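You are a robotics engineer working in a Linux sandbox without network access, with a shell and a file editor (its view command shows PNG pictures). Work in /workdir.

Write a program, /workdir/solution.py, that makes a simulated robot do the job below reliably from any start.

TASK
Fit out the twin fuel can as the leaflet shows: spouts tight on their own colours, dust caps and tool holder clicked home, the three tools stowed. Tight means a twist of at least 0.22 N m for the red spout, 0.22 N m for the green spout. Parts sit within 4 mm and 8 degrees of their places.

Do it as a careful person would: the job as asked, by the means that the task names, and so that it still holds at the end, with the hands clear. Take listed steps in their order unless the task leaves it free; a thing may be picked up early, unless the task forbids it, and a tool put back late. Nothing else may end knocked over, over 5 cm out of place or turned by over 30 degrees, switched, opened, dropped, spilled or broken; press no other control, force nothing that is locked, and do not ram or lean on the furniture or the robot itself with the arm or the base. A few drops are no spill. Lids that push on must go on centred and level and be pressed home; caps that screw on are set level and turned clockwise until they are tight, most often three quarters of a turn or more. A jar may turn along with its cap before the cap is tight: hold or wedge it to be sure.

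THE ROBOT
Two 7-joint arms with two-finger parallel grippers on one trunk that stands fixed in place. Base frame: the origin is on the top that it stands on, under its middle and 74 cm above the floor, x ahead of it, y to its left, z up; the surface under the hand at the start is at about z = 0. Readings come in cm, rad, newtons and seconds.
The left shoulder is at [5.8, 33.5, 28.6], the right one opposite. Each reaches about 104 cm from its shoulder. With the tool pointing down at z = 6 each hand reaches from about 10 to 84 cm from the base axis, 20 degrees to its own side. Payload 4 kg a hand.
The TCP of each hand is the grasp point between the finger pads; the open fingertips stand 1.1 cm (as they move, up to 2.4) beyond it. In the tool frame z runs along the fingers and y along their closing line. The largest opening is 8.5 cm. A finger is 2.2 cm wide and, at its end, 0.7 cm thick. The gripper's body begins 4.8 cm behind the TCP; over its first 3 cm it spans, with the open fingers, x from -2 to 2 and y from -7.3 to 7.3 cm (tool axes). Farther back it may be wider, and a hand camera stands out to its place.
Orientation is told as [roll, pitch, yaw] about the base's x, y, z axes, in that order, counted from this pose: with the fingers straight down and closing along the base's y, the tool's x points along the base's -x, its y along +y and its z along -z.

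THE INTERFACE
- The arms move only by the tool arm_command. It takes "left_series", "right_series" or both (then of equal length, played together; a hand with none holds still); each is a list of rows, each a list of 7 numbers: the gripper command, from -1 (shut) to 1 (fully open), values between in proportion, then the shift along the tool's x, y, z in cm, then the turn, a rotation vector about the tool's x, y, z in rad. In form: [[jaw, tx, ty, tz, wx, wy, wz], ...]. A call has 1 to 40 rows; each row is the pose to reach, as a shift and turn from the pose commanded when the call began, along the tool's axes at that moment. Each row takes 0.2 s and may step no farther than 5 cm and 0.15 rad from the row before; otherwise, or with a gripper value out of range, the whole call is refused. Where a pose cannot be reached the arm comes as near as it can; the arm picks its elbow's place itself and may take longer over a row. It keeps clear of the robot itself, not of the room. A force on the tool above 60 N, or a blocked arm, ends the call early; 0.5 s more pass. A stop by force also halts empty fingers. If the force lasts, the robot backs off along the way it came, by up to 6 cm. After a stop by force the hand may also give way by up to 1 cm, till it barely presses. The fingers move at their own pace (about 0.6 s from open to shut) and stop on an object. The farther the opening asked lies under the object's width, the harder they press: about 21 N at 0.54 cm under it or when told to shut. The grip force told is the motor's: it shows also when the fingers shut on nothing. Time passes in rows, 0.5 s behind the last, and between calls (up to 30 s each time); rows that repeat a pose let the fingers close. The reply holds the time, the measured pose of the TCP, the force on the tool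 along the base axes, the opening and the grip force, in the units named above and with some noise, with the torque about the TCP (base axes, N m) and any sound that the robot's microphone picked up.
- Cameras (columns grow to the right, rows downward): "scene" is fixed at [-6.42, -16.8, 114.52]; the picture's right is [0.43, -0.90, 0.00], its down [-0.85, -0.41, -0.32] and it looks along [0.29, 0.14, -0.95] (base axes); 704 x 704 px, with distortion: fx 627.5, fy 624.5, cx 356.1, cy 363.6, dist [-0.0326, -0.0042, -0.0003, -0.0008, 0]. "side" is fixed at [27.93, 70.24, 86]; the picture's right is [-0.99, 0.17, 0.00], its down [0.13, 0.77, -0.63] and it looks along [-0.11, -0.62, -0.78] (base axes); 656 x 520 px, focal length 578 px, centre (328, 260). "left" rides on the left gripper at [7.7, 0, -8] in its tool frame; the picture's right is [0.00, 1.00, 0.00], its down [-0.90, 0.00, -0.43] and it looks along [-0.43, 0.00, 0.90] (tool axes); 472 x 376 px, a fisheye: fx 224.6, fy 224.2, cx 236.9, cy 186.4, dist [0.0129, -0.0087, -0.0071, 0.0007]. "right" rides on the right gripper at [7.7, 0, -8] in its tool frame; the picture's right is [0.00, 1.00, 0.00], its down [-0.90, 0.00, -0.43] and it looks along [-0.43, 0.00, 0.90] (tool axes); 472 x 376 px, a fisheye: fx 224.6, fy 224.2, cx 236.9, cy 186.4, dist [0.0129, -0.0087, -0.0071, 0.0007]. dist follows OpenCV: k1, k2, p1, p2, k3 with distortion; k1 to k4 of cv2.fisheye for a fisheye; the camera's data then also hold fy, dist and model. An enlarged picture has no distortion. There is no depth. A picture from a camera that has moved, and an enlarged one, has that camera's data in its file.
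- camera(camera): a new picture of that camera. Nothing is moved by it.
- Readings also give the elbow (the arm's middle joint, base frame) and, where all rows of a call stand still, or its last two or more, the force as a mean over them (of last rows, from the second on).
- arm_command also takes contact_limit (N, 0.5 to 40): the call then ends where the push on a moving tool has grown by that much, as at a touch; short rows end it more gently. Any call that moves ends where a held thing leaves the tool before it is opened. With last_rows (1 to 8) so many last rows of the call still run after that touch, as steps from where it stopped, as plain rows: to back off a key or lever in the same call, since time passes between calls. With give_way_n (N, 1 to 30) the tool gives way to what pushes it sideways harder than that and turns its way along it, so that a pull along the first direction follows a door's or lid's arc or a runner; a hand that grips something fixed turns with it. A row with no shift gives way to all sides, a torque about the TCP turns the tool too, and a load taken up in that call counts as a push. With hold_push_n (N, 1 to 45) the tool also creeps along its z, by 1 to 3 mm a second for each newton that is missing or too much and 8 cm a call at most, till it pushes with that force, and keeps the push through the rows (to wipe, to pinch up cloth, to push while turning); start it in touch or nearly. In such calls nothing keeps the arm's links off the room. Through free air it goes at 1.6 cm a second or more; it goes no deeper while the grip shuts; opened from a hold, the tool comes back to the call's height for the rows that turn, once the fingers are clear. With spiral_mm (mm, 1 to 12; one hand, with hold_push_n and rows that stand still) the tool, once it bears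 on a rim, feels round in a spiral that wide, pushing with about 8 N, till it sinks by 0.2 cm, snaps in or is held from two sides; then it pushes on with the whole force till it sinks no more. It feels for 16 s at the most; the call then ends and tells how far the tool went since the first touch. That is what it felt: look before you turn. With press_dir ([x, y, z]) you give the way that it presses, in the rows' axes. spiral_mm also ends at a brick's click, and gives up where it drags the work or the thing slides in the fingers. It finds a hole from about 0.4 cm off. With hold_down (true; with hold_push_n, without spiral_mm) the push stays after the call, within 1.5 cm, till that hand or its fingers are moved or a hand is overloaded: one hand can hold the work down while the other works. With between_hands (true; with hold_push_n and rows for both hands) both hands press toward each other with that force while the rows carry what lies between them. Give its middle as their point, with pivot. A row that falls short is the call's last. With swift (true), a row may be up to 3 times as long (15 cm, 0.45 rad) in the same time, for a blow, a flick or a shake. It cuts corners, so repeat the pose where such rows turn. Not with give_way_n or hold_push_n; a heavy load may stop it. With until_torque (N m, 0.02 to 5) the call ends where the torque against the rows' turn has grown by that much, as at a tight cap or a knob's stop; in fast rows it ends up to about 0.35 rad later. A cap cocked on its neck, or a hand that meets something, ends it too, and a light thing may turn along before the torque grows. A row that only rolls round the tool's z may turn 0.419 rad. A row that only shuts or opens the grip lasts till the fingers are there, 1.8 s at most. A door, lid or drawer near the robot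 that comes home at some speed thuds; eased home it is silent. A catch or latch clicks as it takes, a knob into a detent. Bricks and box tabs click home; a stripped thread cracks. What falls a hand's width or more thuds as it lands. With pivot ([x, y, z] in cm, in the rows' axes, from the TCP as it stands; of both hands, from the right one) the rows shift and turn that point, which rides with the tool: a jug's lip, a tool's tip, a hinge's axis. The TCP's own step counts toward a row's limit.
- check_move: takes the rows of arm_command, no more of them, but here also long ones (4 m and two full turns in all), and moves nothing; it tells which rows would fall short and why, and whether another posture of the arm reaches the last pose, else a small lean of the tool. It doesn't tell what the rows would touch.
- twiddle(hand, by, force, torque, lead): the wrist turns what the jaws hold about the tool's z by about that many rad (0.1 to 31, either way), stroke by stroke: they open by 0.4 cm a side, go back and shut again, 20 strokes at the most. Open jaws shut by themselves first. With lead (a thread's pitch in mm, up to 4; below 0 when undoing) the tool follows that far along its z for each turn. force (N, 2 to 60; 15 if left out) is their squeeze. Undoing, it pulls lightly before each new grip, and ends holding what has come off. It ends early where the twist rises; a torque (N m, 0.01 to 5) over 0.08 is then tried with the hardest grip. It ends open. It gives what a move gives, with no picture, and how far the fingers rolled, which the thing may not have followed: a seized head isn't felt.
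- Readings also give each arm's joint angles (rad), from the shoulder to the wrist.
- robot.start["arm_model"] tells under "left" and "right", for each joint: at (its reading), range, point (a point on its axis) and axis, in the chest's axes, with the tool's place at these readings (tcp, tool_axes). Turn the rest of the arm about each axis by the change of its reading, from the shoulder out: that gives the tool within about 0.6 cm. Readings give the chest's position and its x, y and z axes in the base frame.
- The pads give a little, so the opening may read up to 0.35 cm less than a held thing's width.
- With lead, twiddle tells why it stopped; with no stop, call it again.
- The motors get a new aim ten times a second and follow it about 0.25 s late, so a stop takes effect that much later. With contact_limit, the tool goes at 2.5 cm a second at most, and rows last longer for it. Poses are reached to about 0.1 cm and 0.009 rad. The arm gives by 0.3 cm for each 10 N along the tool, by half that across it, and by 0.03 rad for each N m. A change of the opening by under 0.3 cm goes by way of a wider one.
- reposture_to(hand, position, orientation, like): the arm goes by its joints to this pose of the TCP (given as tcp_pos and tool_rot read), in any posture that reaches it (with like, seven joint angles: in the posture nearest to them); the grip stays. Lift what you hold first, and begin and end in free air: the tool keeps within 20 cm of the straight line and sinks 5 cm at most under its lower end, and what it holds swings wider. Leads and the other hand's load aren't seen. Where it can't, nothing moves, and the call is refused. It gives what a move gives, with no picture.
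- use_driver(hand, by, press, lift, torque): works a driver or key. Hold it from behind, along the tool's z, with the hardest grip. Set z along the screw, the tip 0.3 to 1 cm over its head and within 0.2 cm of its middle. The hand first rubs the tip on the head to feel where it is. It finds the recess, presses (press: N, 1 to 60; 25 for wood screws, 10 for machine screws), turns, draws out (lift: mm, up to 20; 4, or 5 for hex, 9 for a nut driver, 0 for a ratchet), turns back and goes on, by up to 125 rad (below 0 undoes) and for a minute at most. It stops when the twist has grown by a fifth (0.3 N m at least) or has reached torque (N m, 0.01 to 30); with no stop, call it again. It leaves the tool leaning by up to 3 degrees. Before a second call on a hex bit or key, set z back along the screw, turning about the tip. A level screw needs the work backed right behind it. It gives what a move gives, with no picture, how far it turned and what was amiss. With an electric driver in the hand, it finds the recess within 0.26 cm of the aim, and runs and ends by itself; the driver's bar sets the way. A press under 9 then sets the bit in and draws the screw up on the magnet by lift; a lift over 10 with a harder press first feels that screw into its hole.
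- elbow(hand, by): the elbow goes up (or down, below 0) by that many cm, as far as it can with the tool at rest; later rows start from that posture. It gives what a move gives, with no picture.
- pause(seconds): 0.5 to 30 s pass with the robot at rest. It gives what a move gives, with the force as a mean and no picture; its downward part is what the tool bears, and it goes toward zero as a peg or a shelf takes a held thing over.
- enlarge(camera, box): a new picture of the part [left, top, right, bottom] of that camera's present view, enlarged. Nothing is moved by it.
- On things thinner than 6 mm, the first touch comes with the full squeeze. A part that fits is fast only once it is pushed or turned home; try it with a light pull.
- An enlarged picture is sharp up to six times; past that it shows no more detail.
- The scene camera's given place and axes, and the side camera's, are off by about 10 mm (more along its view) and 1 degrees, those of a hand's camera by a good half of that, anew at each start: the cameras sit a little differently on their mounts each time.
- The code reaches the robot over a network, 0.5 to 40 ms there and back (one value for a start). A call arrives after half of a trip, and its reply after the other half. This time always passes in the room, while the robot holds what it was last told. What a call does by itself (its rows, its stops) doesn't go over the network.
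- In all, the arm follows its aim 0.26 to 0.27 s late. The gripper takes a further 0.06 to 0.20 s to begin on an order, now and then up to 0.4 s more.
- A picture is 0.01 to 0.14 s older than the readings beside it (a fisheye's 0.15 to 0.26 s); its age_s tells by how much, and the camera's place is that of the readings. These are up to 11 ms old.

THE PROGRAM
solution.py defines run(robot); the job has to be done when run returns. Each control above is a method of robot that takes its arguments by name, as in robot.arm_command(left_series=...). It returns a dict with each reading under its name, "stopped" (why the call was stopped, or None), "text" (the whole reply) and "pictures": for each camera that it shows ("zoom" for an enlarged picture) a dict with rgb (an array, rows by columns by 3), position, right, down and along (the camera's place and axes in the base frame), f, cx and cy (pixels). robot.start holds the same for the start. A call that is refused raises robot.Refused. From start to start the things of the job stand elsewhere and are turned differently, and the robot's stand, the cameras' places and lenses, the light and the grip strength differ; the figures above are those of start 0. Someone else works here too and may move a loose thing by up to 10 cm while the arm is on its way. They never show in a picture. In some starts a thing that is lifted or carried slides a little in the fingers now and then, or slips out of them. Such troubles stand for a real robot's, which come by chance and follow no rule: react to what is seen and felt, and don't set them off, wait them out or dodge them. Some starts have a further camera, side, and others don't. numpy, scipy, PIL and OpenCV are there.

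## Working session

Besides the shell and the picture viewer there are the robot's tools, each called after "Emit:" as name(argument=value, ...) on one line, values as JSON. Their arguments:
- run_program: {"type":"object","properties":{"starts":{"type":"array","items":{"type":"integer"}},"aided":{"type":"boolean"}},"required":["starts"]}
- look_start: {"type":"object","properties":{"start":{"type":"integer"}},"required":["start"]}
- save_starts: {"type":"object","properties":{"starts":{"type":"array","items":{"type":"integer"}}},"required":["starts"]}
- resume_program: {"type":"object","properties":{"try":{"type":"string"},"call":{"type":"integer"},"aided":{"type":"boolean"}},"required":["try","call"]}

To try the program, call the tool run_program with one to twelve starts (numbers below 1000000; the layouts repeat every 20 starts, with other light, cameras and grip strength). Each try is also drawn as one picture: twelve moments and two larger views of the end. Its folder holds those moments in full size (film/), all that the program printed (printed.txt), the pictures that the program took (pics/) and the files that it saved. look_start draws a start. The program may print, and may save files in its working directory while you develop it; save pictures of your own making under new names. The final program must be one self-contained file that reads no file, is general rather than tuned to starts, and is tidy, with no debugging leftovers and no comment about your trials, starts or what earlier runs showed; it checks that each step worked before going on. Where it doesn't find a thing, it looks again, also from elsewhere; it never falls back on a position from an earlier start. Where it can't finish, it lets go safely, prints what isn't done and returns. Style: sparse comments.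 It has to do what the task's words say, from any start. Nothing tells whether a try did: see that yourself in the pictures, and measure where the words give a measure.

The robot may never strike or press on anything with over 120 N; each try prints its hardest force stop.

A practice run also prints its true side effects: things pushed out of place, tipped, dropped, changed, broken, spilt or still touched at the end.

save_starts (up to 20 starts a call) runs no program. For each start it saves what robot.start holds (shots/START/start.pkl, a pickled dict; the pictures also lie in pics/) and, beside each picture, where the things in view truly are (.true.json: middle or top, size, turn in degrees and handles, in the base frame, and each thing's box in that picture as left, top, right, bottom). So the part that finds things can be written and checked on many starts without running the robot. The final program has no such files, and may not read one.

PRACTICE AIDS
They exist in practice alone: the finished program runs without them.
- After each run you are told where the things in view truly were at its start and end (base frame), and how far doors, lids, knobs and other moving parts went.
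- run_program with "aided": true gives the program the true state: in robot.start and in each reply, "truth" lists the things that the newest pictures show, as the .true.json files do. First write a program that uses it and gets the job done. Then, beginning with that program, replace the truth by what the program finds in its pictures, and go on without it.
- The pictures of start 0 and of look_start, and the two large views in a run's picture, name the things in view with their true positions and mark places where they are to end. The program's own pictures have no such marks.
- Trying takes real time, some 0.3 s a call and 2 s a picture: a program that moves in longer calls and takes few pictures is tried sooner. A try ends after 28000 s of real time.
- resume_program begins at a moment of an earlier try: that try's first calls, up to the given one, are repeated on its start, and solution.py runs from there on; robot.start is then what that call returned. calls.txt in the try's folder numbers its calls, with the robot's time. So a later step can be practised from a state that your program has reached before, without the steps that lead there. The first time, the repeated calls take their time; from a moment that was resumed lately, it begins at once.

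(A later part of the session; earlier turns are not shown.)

View /tmp/m0.png

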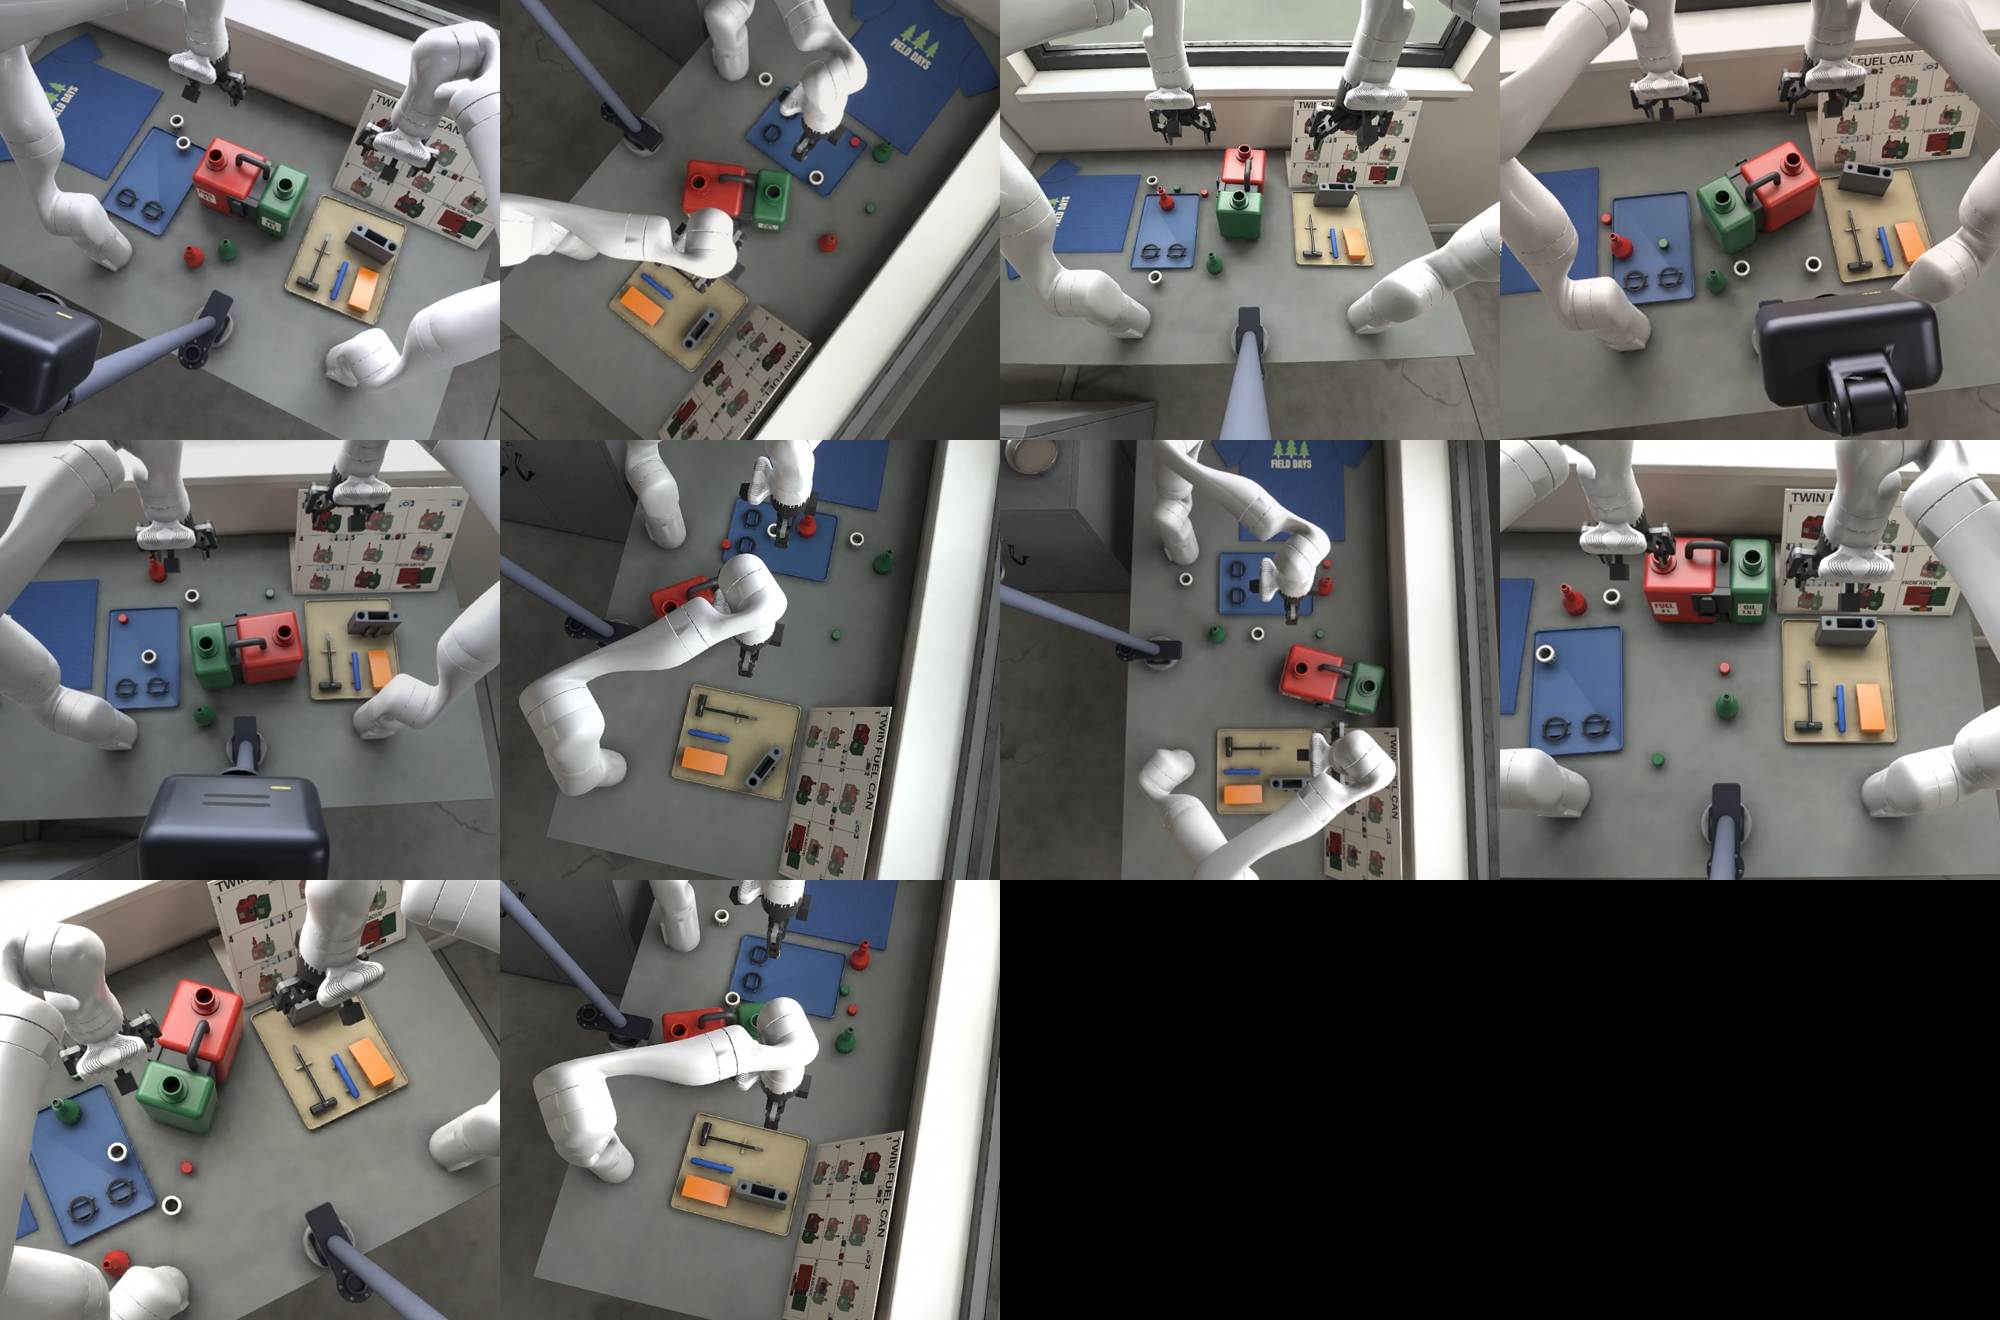

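View /tmp/m1.png

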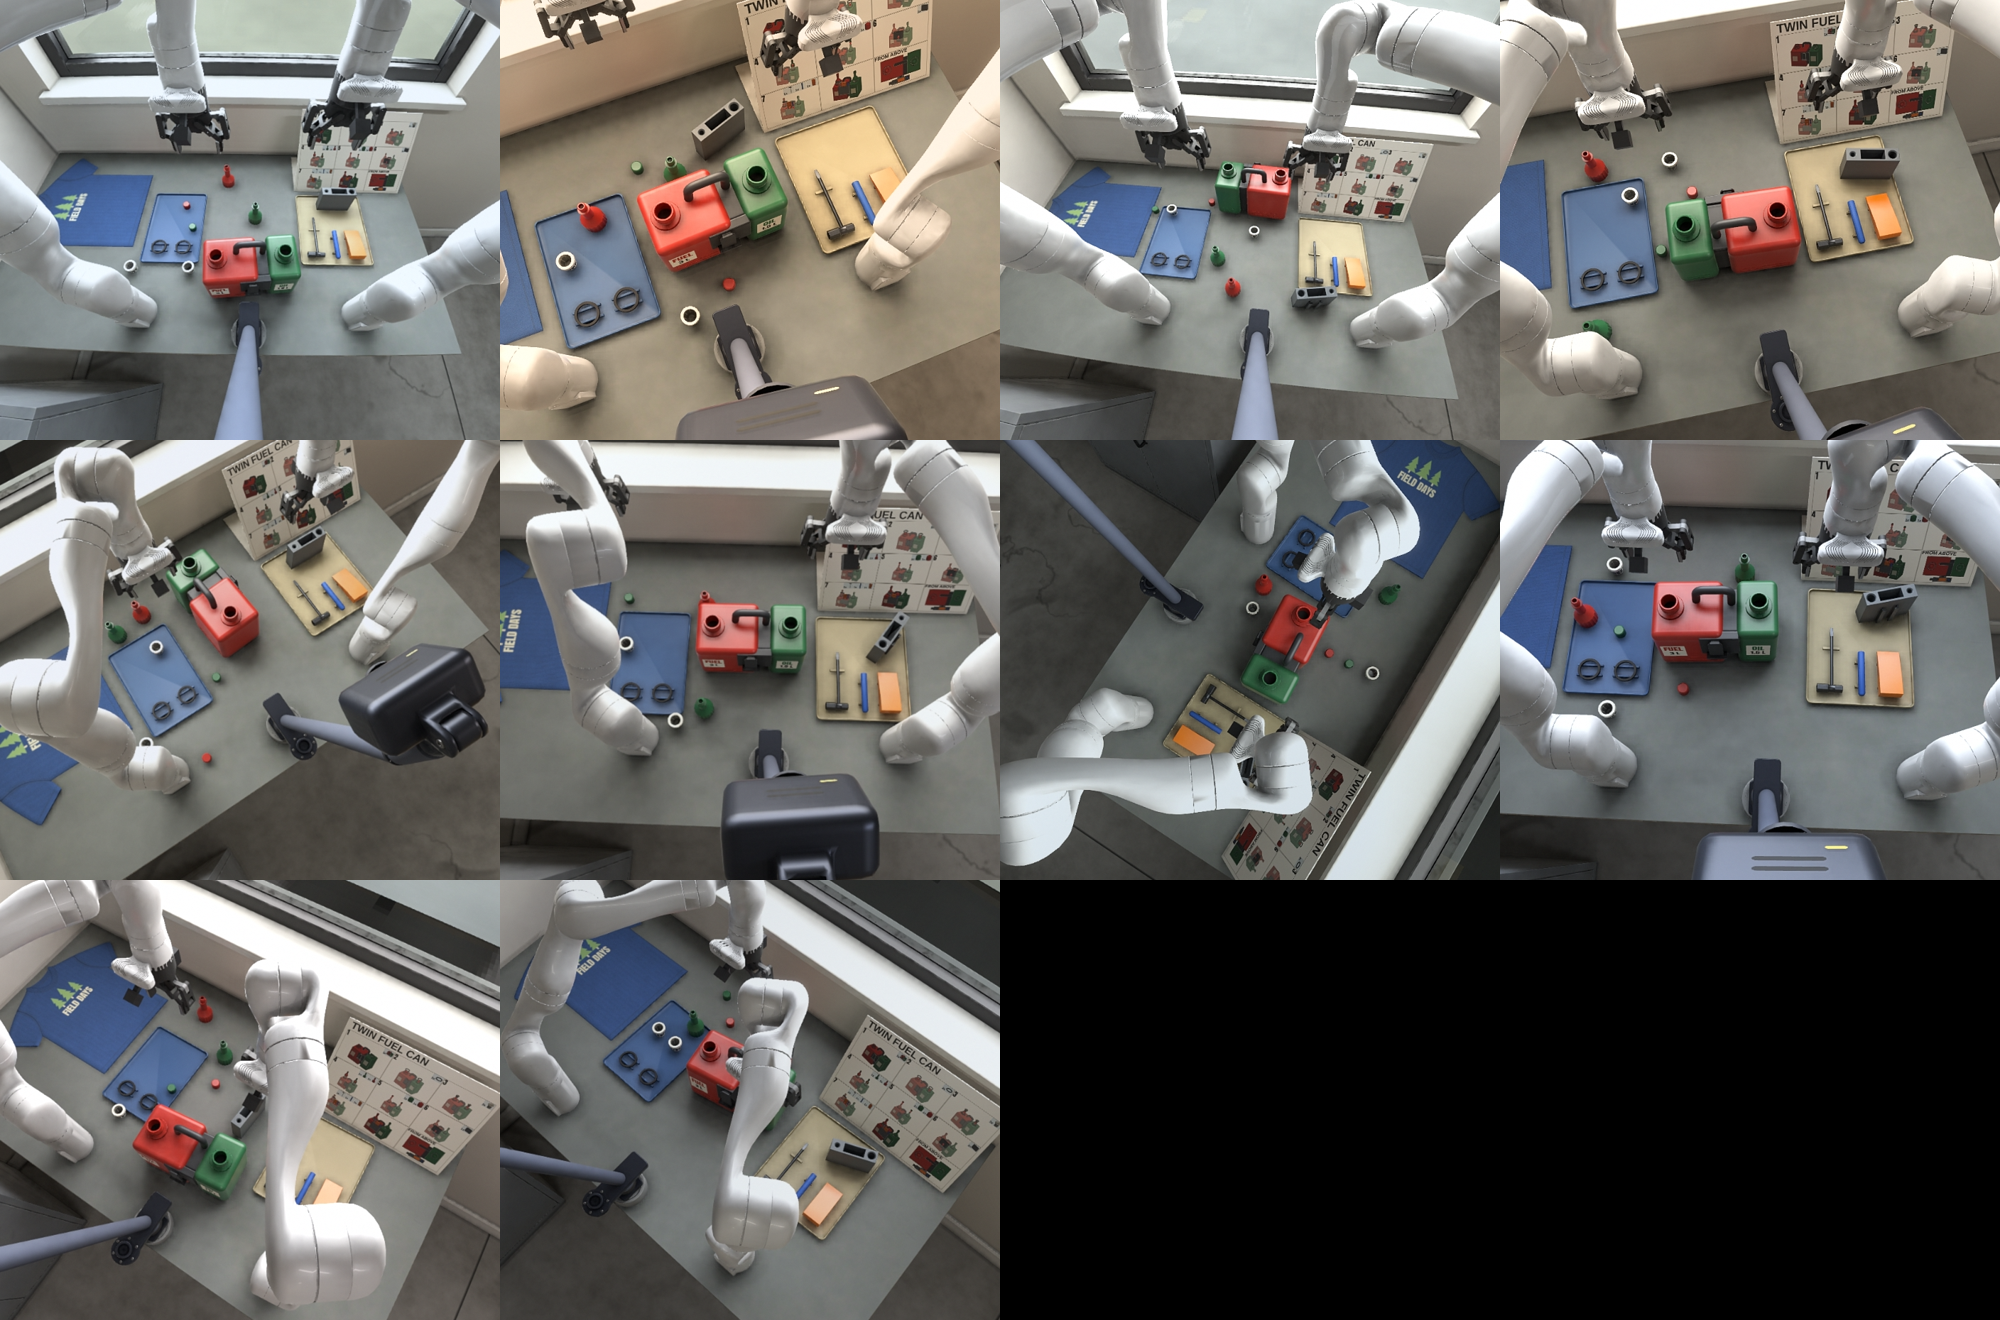

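```bash
cd /workdir; cat > /tmp/a.py <<'E'
import json,pickle,glob
for s in range(20):
    T={}
    for f in glob.glob(f'shots/{s}/pics/*.true.json'):
        for t in json.load(open(f))['things']:
            T[(t['name'],tuple(t['centre']))]=t
    d=pickle.load(open(f'shots/{s}/start.pkl','rb'))
    out=[]
    ab={'twin fuel can':'CAN','tool holder':'H','neck strainer':'st','red spout':'RS','green spout':'GS','red dust cap':'rc','green dust cap':'gc','blue fittings tray':'BT','beige tool tray':'TT','fuel can leaflet':'LF'}
    for k in sorted(T):
        t=T[k]
        if t['name'] in ab: out.append(f"{ab[t['name']]}({t['centre'][0]:.0f},{t['centre'][1]:.0f}"+(f",{t['yaw']:.0f}d" if ab[t['name']] in('CAN','H','BT','TT') else '')+")")
    print(s,' '.join(out), 'cam',d['pictures']['scene']['position'].round().tolist(), 'side' in d['pictures'], d['chest position'], d['arm_model']['left']['point'][1])
E
python3 /tmp/a.py
```

```text
0 TT(32,-23,-87d) BT(30,34,-91d) LF(58,-33) gc(47,7) GS(19,6) st(42,31) st(47,36) rc(46,-4) RS(14,13) H(36,-27,-96d) CAN(34,7,-89d) cam [-6.0, -17.0, 115.0] True [-0.02, -0.01, 28.58] [5.8, 33.5, 0.0]
1 TT(37,-30,-90d) BT(37,28,-90d) LF(63,-38) gc(62,22) GS(55,37) st(17,34) st(45,20) rc(48,35) RS(58,8) H(47,-31,-90d) CAN(33,1,30d) cam [56.0, -20.0, 152.0] True [0.01, 0.0, 28.57] [5.99, 33.54, 0.0]
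2 TT(37,-28,-92d) BT(37,28,-90d) gc(53,26) GS(22,11) st(18,28) st(56,35) rc(51,16) RS(46,29) H(47,-30,-92d) CAN(46,3,175d) cam [-9.0, -0.0, 80.0] True [0.01, -0.0, 28.56] [6.0, 33.54, 0.0]
3 BT(27,28,-90d) LF(53,-38) gc(26,24) GS(15,12) st(17,-12) st(18,6) rc(35,39) RS(26,35) H(38,-28,-107d) CAN(34,0,115d) cam [-17.0, 6.0, 113.0] True [0.02, 0.0, 28.57] [5.98, 33.54, 0.0]
4 TT(27,-30,-91d) BT(27,28,-90d) LF(53,-36) gc(44,-8) GS(9,11) st(26,25) st(43,14) rc(38,33) RS(52,24) H(32,-36,87d) CAN(25,-1,97d) cam [-7.0, -2.0, 110.0] True [0.0, -0.0, 28.59] [6.17, 33.51, 0.0]
5 TT(37,-20,-90d) BT(37,38,-90d) gc(56,13) GS(65,36) st(34,38) st(57,41) rc(22,32) RS(43,42) H(45,-25,-116d) CAN(24,11,33d) cam [44.0, -29.0, 148.0] True [0.0, -0.0, 28.59] [5.63, 33.39, 0.0]
6 TT(32,-34,-89d) BT(32,22,-90d) LF(58,-43) gc(48,6) GS(17,6) st(7,23) st(29,6) rc(50,29) RS(49,21) H(38,-38,-179d) CAN(49,-10,-15d) cam [29.0, -23.0, 152.0] True [0.0, 0.01, 28.57] [6.23, 33.49, 0.0]
7 TT(32,-24,-90d) BT(29,33,-85d) LF(57,-32) gc(13,15) GS(25,0) st(36,40) st(50,27) rc(34,1) RS(49,36) H(42,-26,-90d) CAN(51,4,-90d) cam [-3.0, -1.0, 113.0] True [-0.01, -0.01, 28.57] [5.98, 33.54, 0.0]
8 TT(37,-20,-90d) BT(37,38,-90d) LF(63,-28) gc(55,32) GS(48,37) st(20,25) st(35,30) rc(26,19) RS(15,39) H(47,-21,-90d) CAN(46,9,137d) cam [7.0, 14.0, 114.0] True [0.02, -0.01, 28.58] [5.77, 33.49, 0.0]
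9 TT(37,-28,-91d) BT(37,28,-90d) LF(63,-38) gc(52,26) GS(55,11) st(15,40) st(24,16) rc(55,21) RS(55,36) H(43,-32,-1d) CAN(25,0,20d) cam [45.0, -55.0, 146.0] True [0.01, 0.01, 28.58] [6.09, 33.53, 0.0]
10 TT(37,-30,-90d) BT(37,28,-90d) gc(36,21) GS(40,-1) st(20,20) st(20,39) rc(45,25) RS(58,10) H(47,-31,-90d) CAN(17,-0,-85d) cam [-9.0, 0.0, 79.0] True [0.01, -0.01, 28.59] [6.11, 33.53, 0.0]
11 TT(27,-36,-90d) LF(53,-43) gc(45,8) GS(40,0) st(10,7) st(29,27) rc(13,-2) RS(37,20) H(46,-12,-69d) CAN(26,-5,-88d) cam [-9.0, 0.0, 112.0] True [-0.0, 0.0, 28.57] [6.22, 33.49, 0.0]
12 TT(32,-24,-90d) BT(32,32,-90d) LF(58,-33) gc(44,45) GS(25,16) st(37,4) st(43,37) rc(50,23) RS(15,9) H(14,-16,100d) CAN(53,6,87d) cam [-8.0, 1.0, 80.0] True [0.01, 0.0, 28.58] [6.23, 33.49, 0.0]
13 TT(37,-24,-90d) BT(37,32,-90d) LF(63,-33) gc(32,21) GS(16,36) st(46,26) st(53,15) rc(45,12) RS(55,33) H(42,-30,-102d) CAN(30,4,88d) cam [-7.0, 5.0, 110.0] True [0.02, -0.01, 28.58] [5.99, 33.54, 0.0]
14 TT(32,-34,-90d) BT(32,22,-90d) LF(58,-43) gc(22,8) GS(50,26) st(16,35) st(39,18) rc(4,23) RS(52,17) H(42,-36,-90d) CAN(40,-3,4d) cam [-11.0, 14.0, 118.0] True [-0.01, 0.01, 28.57] [6.28, 33.46, 0.0]
15 BT(27,32,-90d) LF(53,-34) gc(45,40) GS(14,17) st(10,24) st(30,39) rc(29,44) RS(43,18) H(33,-31,144d) CAN(30,5,-89d) cam [-11.0, 3.0, 116.0] True [0.0, 0.0, 28.57] [6.28, 33.46, 0.0]
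16 TT(32,-24,-90d) BT(29,34,-92d) LF(58,-33) gc(50,12) GS(50,36) st(18,10) st(57,13) rc(44,12) RS(17,18) H(41,-28,-69d) CAN(32,4,-85d) cam [34.0, -15.0, 117.0] True [-0.01, -0.01, 28.57] [6.11, 33.53, 0.0]
17 TT(36,-21,-90d) BT(37,38,-90d) LF(63,-28) gc(37,36) GS(54,7) st(18,36) st(54,39) rc(24,20) RS(41,44) H(45,-26,104d) CAN(37,12,-87d) cam [-7.0, 2.0, 114.0] True [-0.02, -0.0, 28.56] [5.99, 33.54, 0.0]
18 TT(37,-29,-88d) BT(37,28,-90d) gc(35,20) GS(53,13) st(20,28) st(50,1) rc(43,10) RS(62,27) H(39,-4,-4d) CAN(20,1,-84d) cam [4.0, -29.0, 112.0] True [-0.01, 0.01, 28.6] [6.0, 33.54, 0.0]
19 TT(37,-35,-88d) BT(36,23,-91d) gc(62,21) GS(47,20) st(39,20) st(39,27) rc(55,13) RS(56,-7) H(44,-39,-68d) CAN(40,-4,-79d) cam [-5.0, -48.0, 142.0] True [-0.01, -0.03, 28.57] [6.19, 33.5, 0.0]
```

```bash
mkdir -p /workdir/dev && cd /workdir && cat > dev/base.py <<'E'
import time
import numpy as np
import cv2
from scipy.spatial.transform import Rotation as Rot

R0 = np.diag([-1.0, 1.0, -1.0])

def rpy(r): return Rot.from_euler('xyz', r).as_matrix() @ R0
def down(yaw, pitch=0.0, roll=0.0): return rpy([roll, pitch, yaw])

class Bot:
    def __init__(s, robot):
        s.r = robot; s.last = robot.start; s.jaw = {'left': 1.0, 'right': 1.0}
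    def pose(s, h):
        return np.array(s.last[h + '_tcp_pos'], float), rpy(s.last[h + '_tool_rot'])
    def go(s, h, p, R=None, jaw=None, step=3.0, turn=0.12, **kw):
        p0, Ra = s.pose(h)
        if R is None: R = Ra
        if jaw is not None: s.jaw[h] = jaw
        d = Ra.T @ (np.array(p, float) - p0); w = Rot.from_matrix(Ra.T @ R).as_rotvec()
        n = int(max(1, np.ceil(np.linalg.norm(d) / step), np.ceil(np.linalg.norm(w) / turn)))
        rows = [[s.jaw[h], *(d * k / n), *(w * k / n)] for k in range(1, n + 1)]
        s.last = s.r.arm_command(**{h + '_series': [[float(x) for x in r] for r in rows]}, **kw)
        if s.last['stopped']: print('stopped', s.last['stopped'])
        return s.last
def save(p, name):
    cv2.imwrite(name + '.png', p['rgb'][..., ::-1])
E
cat dev/base.py > solution.py; cat >> solution.py <<'E'
def run(robot):
    b = Bot(robot)
    r = b.go('right', [30, -33, 30], down(0, -0.6))
    print(r['text']); print(r.keys(), r['pictures'].keys())
    r = robot.camera(camera='right'); print(r['text'], r['pictures'].keys())
    for box in ([120,0,360,190],[120,20,240,110],[180,20,300,110],[240,20,360,110],[120,90,240,180],[180,90,300,180],[240,90,360,180]):
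        r = robot.enlarge(camera='right', box=box)
        print(r['text'], {k:(v if k!='rgb' else v.shape) for k,v in r['pictures']['zoom'].items()})
E
```

```text
(no output)
```

Emit:
run_program(starts=[0], aided=true)

```text
start 0: the program ran to its end; ended at 3 s after 9 calls; force stops 0; side effects: none; picture: runs/002_start0/film.png
truly, at the start (base frame, cm): twin fuel can middle [34.5, 6.7, 10.8], turned -89.0 degrees; sealing ring middle [20.8, 37.9, 1.5], turned -91.0 degrees; neck strainer middle [47.4, 36.4, 1.8], turned -81.0 degrees; sealing ring middle [20.6, 29.5, 1.5], turned -91.0 degrees; neck strainer middle [41.6, 31.0, 2.2], turned 103.0 degrees; pocket wedge middle [25.0, -30.3, 2.0], turned -87.0 degrees; timber crayon middle [24.3, -23.9, 2.0], turned -87.0 degrees; black plug spanner middle [27.1, -16.5, 1.5], turned -87.0 degrees; red spout middle [13.7, 12.8, 5.0], turned -86.0 degrees; red dust cap middle [45.9, -3.6, 1.1], turned -90.0 degrees; green spout middle [19.0, 5.6, 5.0], turned 79.0 degrees; green dust cap middle [46.6, 7.0, 1.1], turned -110.0 degrees; tool holder middle [36.4, -27.4, 5.3], turned -96.0 degrees; fuel can leaflet middle [58.1, -33.0, 13.3], turned -90.0 degrees; beige tool tray middle [31.5, -23.3, 0.8], turned -87.0 degrees; blue fittings tray middle [29.6, 33.5, 0.6], turned -91.0 degrees
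truly, at the end (base frame, cm): twin fuel can middle [34.5, 6.7, 10.8], turned -89.0 degrees; sealing ring middle [20.8, 37.9, 1.5], turned -91.0 degrees; neck strainer middle [47.4, 36.4, 1.8], turned -81.0 degrees; sealing ring middle [20.6, 29.5, 1.5], turned -91.0 degrees; neck strainer middle [41.6, 31.0, 2.2], turned 103.0 degrees; pocket wedge middle [25.0, -30.3, 2.0], turned -87.0 degrees; timber crayon middle [24.3, -23.9, 2.0], turned -87.0 degrees; black plug spanner middle [27.1, -16.5, 1.5], turned -87.0 degrees; red spout middle [13.7, 12.8, 5.0], turned -86.0 degrees; red dust cap middle [45.9, -3.6, 1.1], turned -90.0 degrees; green spout middle [19.0, 5.6, 5.0], turned 79.0 degrees; green dust cap middle [46.6, 7.0, 1.1], turned -110.0 degrees; tool holder middle [36.4, -27.4, 5.3], turned -96.0 degrees; beige tool tray middle [31.5, -23.3, 0.8], turned -87.0 degrees; fuel can leaflet middle [58.1, -33.0, 13.3], turned -90.0 degrees; blue fittings tray middle [29.6, 33.5, 0.6], turned -91.0 degrees
orce', 'left_joint angles', 'left_elbow', 'right_tcp_pos', 'right_tool_rot', 'right_contact_force', 'right_torque', 'right_finger_gap', 'right_grasp_force', 'right_joint angles', 'right_elbow', "right joints allow a turn about the tool's z of", 'chest position', 'chest axes', 'truth', 'pictures']) dict_keys([])
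taken dict_keys(['right'])
1.28 times; it has an f, cx and cy of its own {'position': array([ 19.08, -33.25,  32.25]), 'right': array([-0.0029,  1.    ,  0.0015]), 'down': array([4.972e-01, 1.000e-04, 8.677e-01]), 'along': array([ 0.8677,  0.0032, -0.4972]), 'f': 286.4, 'cx': 227.5, 'cy': 418.6, 'age_s': 0.18, 'rgb': (472, 472, 3)}
2.81 times; it has an f, cx and cy of its own {'position': array([ 19.08, -33.24,  32.26]), 'right': array([-0.0028,  1.    ,  0.0013]), 'down': array([4.979e-01, 2.000e-04, 8.673e-01]), 'along': array([ 0.8673,  0.003 , -0.4979]), 'f': 630.3, 'cx': 461.2, 'cy': 676.4, 'age_s': 0.173, 'rgb': (472, 472, 3)}
3.10 times; it has an f, cx and cy of its own {'position': array([ 19.12, -33.24,  32.27]), 'right': array([-0.0029,  1.    ,  0.0013]), 'down': array([4.980e-01, 4.000e-04, 8.672e-01]), 'along': array([ 0.8672,  0.0031, -0.498 ]), 'f': 695.2, 'cx': 222.7, 'cy': 687.9, 'age_s': 0.156, 'rgb': (472, 472, 3)}
2.73 times; it has an f, cx and cy of its own {'position': array([ 19.12, -33.23,  32.27]), 'right': array([-0.0029,  1.    ,  0.0011]), 'down': array([4.984e-01, 5.000e-04, 8.669e-01]), 'along': array([ 0.8669,  0.0031, -0.4984]), 'f': 614.0, 'cx': -9.1, 'cy': 670.2, 'age_s': 0.172, 'rgb': (472, 472, 3)}
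3.34 times; it has an f, cx and cy of its own {'position': array([ 19.12, -33.23,  32.28]), 'right': array([-0.0029,  1.    ,  0.001 ]), 'down': array([4.988e-01, 6.000e-04, 8.667e-01]), 'along': array([ 0.8667,  0.003 , -0.4988]), 'f': 750.6, 'cx': 460.9, 'cy': 437.1, 'age_s': 0.165, 'rgb': (472, 472, 3)}
3.60 times; it has an f, cx and cy of its own {'position': array([ 19.13, -33.22,  32.28]), 'right': array([-2.9e-03,  1.0e+00,  9.0e-04]), 'down': array([4.990e-01, 7.000e-04, 8.666e-01]), 'along': array([ 0.8666,  0.0029, -0.499 ]), 'f': 809.1, 'cx': 222.9, 'cy': 437.9, 'age_s': 0.182, 'rgb': (472, 472, 3)}
3.28 times; it has an f, cx and cy of its own {'position': array([ 19.13, -33.22,  32.28]), 'right': array([-2.8e-03,  1.0e+00,  9.0e-04]), 'down': array([4.993e-01, 7.000e-04, 8.664e-01]), 'along': array([ 0.8664,  0.0028, -0.4993]), 'f': 736.3, 'cx': -10.5, 'cy': 435.6, 'age_s': 0.175, 'rgb': (472, 472, 3)}
```

```bash
cd /workdir; ls -R runs; cat runs/002_start0/calls.txt; head -c 1800 runs/002_start0/printed.txt
```

```text
runs:
002_start0

runs/002_start0:
calls.txt
film
film.png
pics
printed.txt
solution.py

runs/002_start0/film:
00_0s.png
01_0s.png
02_0s.png
03_0s.png
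04_0s.png
05_0s.png
06_3s.png
07_3s.png
08_3s.png
09_3s.png
10_3s.png
11_3s.png

runs/002_start0/pics:
000_left.json
000_left.png
000_right.json
000_right.png
000_scene.json
000_scene.png
000_side.json
000_side.png
002_right.json
002_right.png
003_zoom.json
003_zoom.png
004_zoom.json
004_zoom.png
005_zoom.json
005_zoom.png
006_zoom.json
006_zoom.png
007_zoom.json
007_zoom.png
008_zoom.json
008_zoom.png
009_zoom.json
009_zoom.png
1 2.8 s arm_command
2 2.8 s camera
3 2.9 s enlarge
4 3.0 s enlarge
5 3.0 s enlarge
6 3.0 s enlarge
7 3.1 s enlarge
8 3.2 s enlarge
9 3.2 s enlarge
clock: 2.8
left_tcp_pos: [42.24, 18.17, 33.45]
left_tool_rot: [0.0, 0.0, 0.002]
left_contact_force: [-0.5, -0.5, -0.6]
left_torque: [0.05, -0.05, 0.03]
left_finger_gap: 8.5
left_grasp_force: 0.0
left_joint angles: [-0.384, 0.368, -1.094, 1.525, 0.328, 1.449, 2.419]
left_elbow: [19.05, 39.43, 67.91]
right_tcp_pos: [29.96, -33.19, 30.05]
right_tool_rot: [0.005, -0.607, 0.0]
right_contact_force: [0.3, 0.3, -0.3]
right_torque: [0.03, 0.01, 0.01]
right_finger_gap: 8.52
right_grasp_force: 0.1
right_joint angles: [-1.95, 0.738, -2.73, 2.417, 0.81, 1.087, 2.053]
right_elbow: [-6.36, -58.23, 59.93]
right joints allow a turn about the tool's z of: [6.109, -1.92]
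chest position: [-0.02, -0.01, 28.58]
chest axes: [[1.0, -0.0001, 0.0], [0.0001, 1.0, 0.0], [0.0, 0.0, 1.0]]
dict_keys(['stopped', 'text', 'clock', 'left_tcp_pos', 'left_tool_rot', 'left_contact_force', 'left_torque', 'left_finger_gap', 'left_grasp_force', 'left_joint angles', 'left_elbow', 'right_tcp_pos', 'right_tool_rot', 'right_contact_force', 'right_torque', 'right_finger_gap', 'right_grasp_force', 'right_joint angles', 'right_elbow', "right joints allow a turn about the tool's z of", 'chest position', 'chest axes', 'truth', 'pictures']) dict_keys([])
taken dict_keys(['right'])
1.28 times; it has an f, cx and cy of its own {'position': array([ 19.08, -33.25,  32.25]), 'right': array([-0.0029,  1.    ,  0.0015]), 'down': array([4.972e-01, 1.000e-04, 8.677e-01]), 'along': array([ 0.8677,  0.0032, -0.4972]), 'f': 286.4, 'cx': 227.5, 'cy': 418.6, 'age_s': 0.18, 'rgb': (472, 472, 3)}
2.81 times; it has an f, cx and cy of its own {'position': array([ 19.08, -33.24,  32.26]), 'right': array([-0.0028,  1.    ,  0.0013]), 'down': array([4.979e-01, 2.000e-04, 8.673e-01]), 'along': array([ 0.8673,  0.003 , -0.4979]), 'f': 630.3
```

View /workdir/runs/002_start0/pics/002_right.png

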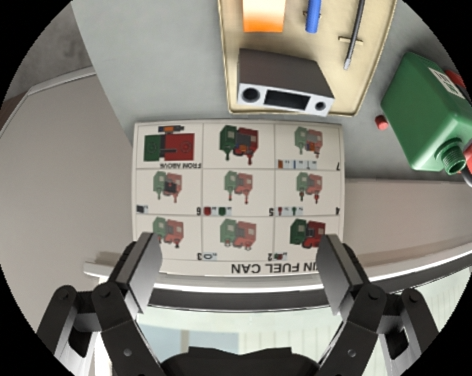

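```bash
cd /workdir; cat >> dev/base.py <<'E'
def project(pic, P):
    P = np.asarray(P, float)
    d = P - pic['position']
    x, y, z = d @ pic['right'], d @ pic['down'], d @ pic['along']
    m = pic.get('model'); fy = pic.get('fy', pic['f'])
    if m == 'fisheye':
        r = np.hypot(x, y) + 1e-12; t = np.arctan2(r, z); k = pic['dist']
        s = t * (1 + k[0] * t**2 + k[1] * t**4 + k[2] * t**6 + k[3] * t**8) / r
        u, v = x * s, y * s
    else:
        u, v = x / z, y / z
        if m == 'radial':
            k1, k2, p1, p2, k3 = pic['dist']; q = u * u + v * v
            s = 1 + k1 * q + k2 * q * q + k3 * q**3
            u, v = u * s + 2 * p1 * u * v + p2 * (q + 2 * u * u), v * s + p1 * (q + 2 * v * v) + 2 * p2 * u * v
    return np.stack([pic['cx'] + pic['f'] * u, pic['cy'] + fy * v], -1)
E
cat dev/base.py > solution.py; cat >> solution.py <<'E'
def run(robot):
    b = Bot(robot)
    r = b.go('right', [38, -33, 32], down(0, -0.75))
    robot.pause(seconds=1)
    r = robot.camera(camera='right'); pic = r['pictures']['right']
    for i in range(3):
        for j in range(3):
            t = (0.74, 0.45, 0.16)[i]
            P = np.array([50 + 14.5 * t, -33 + 13.7 * (1 - j), 26.5 * t])
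            C = project(pic, [P + [dx * 0.6, dy, dx] for dx in (-5, 5) for dy in (-7.5, 7.5)])
            box = [*C.min(0), *C.max(0)]
            print(box)
            r = robot.enlarge(camera='right', box=[int(x) for x in box])
            cv2.imwrite(f'panel{i}{j}.png', r['pictures']['zoom']['rgb'][::-1, ::-1, ::-1])
E
```

```text
(no output)
```

Emit:
run_program(starts=[0])

```text
start 0: the program ran to its end; ended at 5 s after 12 calls; force stops 0; side effects: none; picture: runs/003_start0/film.png
truly, at the start (base frame, cm): twin fuel can middle [34.5, 6.7, 10.8], turned -89.0 degrees; sealing ring middle [20.8, 37.9, 1.5], turned -91.0 degrees; neck strainer middle [47.4, 36.4, 1.8], turned -81.0 degrees; sealing ring middle [20.6, 29.5, 1.5], turned -91.0 degrees; neck strainer middle [41.6, 31.0, 2.2], turned 103.0 degrees; pocket wedge middle [25.0, -30.3, 2.0], turned -87.0 degrees; timber crayon middle [24.3, -23.9, 2.0], turned -87.0 degrees; black plug spanner middle [27.1, -16.5, 1.5], turned -87.0 degrees; red spout middle [13.7, 12.8, 5.0], turned -86.0 degrees; red dust cap middle [45.9, -3.6, 1.1], turned -90.0 degrees; green spout middle [19.0, 5.6, 5.0], turned 79.0 degrees; green dust cap middle [46.6, 7.0, 1.1], turned -110.0 degrees; tool holder middle [36.4, -27.4, 5.3], turned -96.0 degrees; fuel can leaflet middle [58.1, -33.0, 13.3], turned -90.0 degrees; beige tool tray middle [31.5, -23.3, 0.8], turned -87.0 degrees; blue fittings tray middle [29.6, 33.5, 0.6], turned -91.0 degrees
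truly, at the end (base frame, cm): twin fuel can middle [34.5, 6.7, 10.8], turned -89.0 degrees; sealing ring middle [20.8, 37.9, 1.5], turned -91.0 degrees; neck strainer middle [47.4, 36.4, 1.8], turned -81.0 degrees; sealing ring middle [20.6, 29.5, 1.5], turned -91.0 degrees; neck strainer middle [41.6, 31.0, 2.2], turned 103.0 degrees; pocket wedge middle [25.0, -30.3, 2.0], turned -87.0 degrees; timber crayon middle [24.3, -23.9, 2.0], turned -87.0 degrees; black plug spanner middle [27.1, -16.5, 1.5], turned -87.0 degrees; red spout middle [13.7, 12.8, 5.0], turned -86.0 degrees; red dust cap middle [45.9, -3.6, 1.1], turned -90.0 degrees; green spout middle [19.0, 5.6, 5.0], turned 79.0 degrees; green dust cap middle [46.6, 7.0, 1.1], turned -110.0 degrees; tool holder middle [36.4, -27.4, 5.3], turned -96.0 degrees; fuel can leaflet middle [58.1, -33.0, 13.3], turned -90.0 degrees; beige tool tray middle [31.5, -23.3, 0.8], turned -87.0 degrees; blue fittings tray middle [29.6, 33.5, 0.6], turned -91.0 degrees
[np.float64(273.92479768764827), np.float64(152.48524342955034), np.float64(357.9876729405872), np.float64(222.19812545009432)]
[np.float64(190.66234827299857), np.float64(152.5712154983633), np.float64(283.85607592888965), np.float64(222.05886846334968)]
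[np.float64(116.26042418596106), np.float64(152.42952960851665), np.float64(200.50086972397452), np.float64(222.1927112219196)]
[np.float64(275.2939513904186), np.float64(99.40373575998676), np.float64(356.95506133778), np.float64(171.66971655781805)]
[np.float64(191.23052402417605), np.float64(99.66538812870982), np.float64(283.333627364752), np.float64(170.3426808327487)]
[np.float64(117.34508412978636), np.float64(99.31213000914899), np.float64(199.2052500546333), np.float64(171.5448005644929)]
[np.float64(273.85516675129463), np.float64(52.06089467360019), np.float64(356.42653007127115), np.float64(122.87627678176094)]
[np.float64(191.4242670073729), np.float64(52.434625095974155), np.float64(283.1129594338518), np.float64(117.31891981295144)]
[np.float64(117.85007584489134), np.float64(51.94716293828404), np.float64(200.7432536595675), np.float64(122.65431247205862)]
```

```bash
cd /workdir; ls runs/*; cat > /tmp/mont.py <<'E'
import sys
from PIL import Image
out=sys.argv[1]; cols=int(sys.argv[2]); sc=float(sys.argv[3]); fs=sys.argv[4:]
ims=[Image.open(f).convert('RGB') for f in fs]
ims=[i.resize((int(i.width*sc),int(i.height*sc)),Image.LANCZOS) for i in ims]
w=max(i.width for i in ims); h=max(i.height for i in ims)
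M=Image.new('RGB',(cols*w,((len(ims)+cols-1)//cols)*h))
for k,i in enumerate(ims): M.paste(i,((k%cols)*w,(k//cols)*h))
M.save(out)
E
cp /tmp/mont.py dev/mont.py; python3 dev/mont.py /tmp/v.png 3 1.3 runs/003*/panel*.png
```

```text
runs/002_start0:
calls.txt
film
film.png
pics
printed.txt
solution.py

runs/003_start0:
calls.txt
film
film.png
panel00.png
panel01.png
panel02.png
panel10.png
panel11.png
panel12.png
panel20.png
panel21.png
panel22.png
pics
printed.txt
solution.py
```

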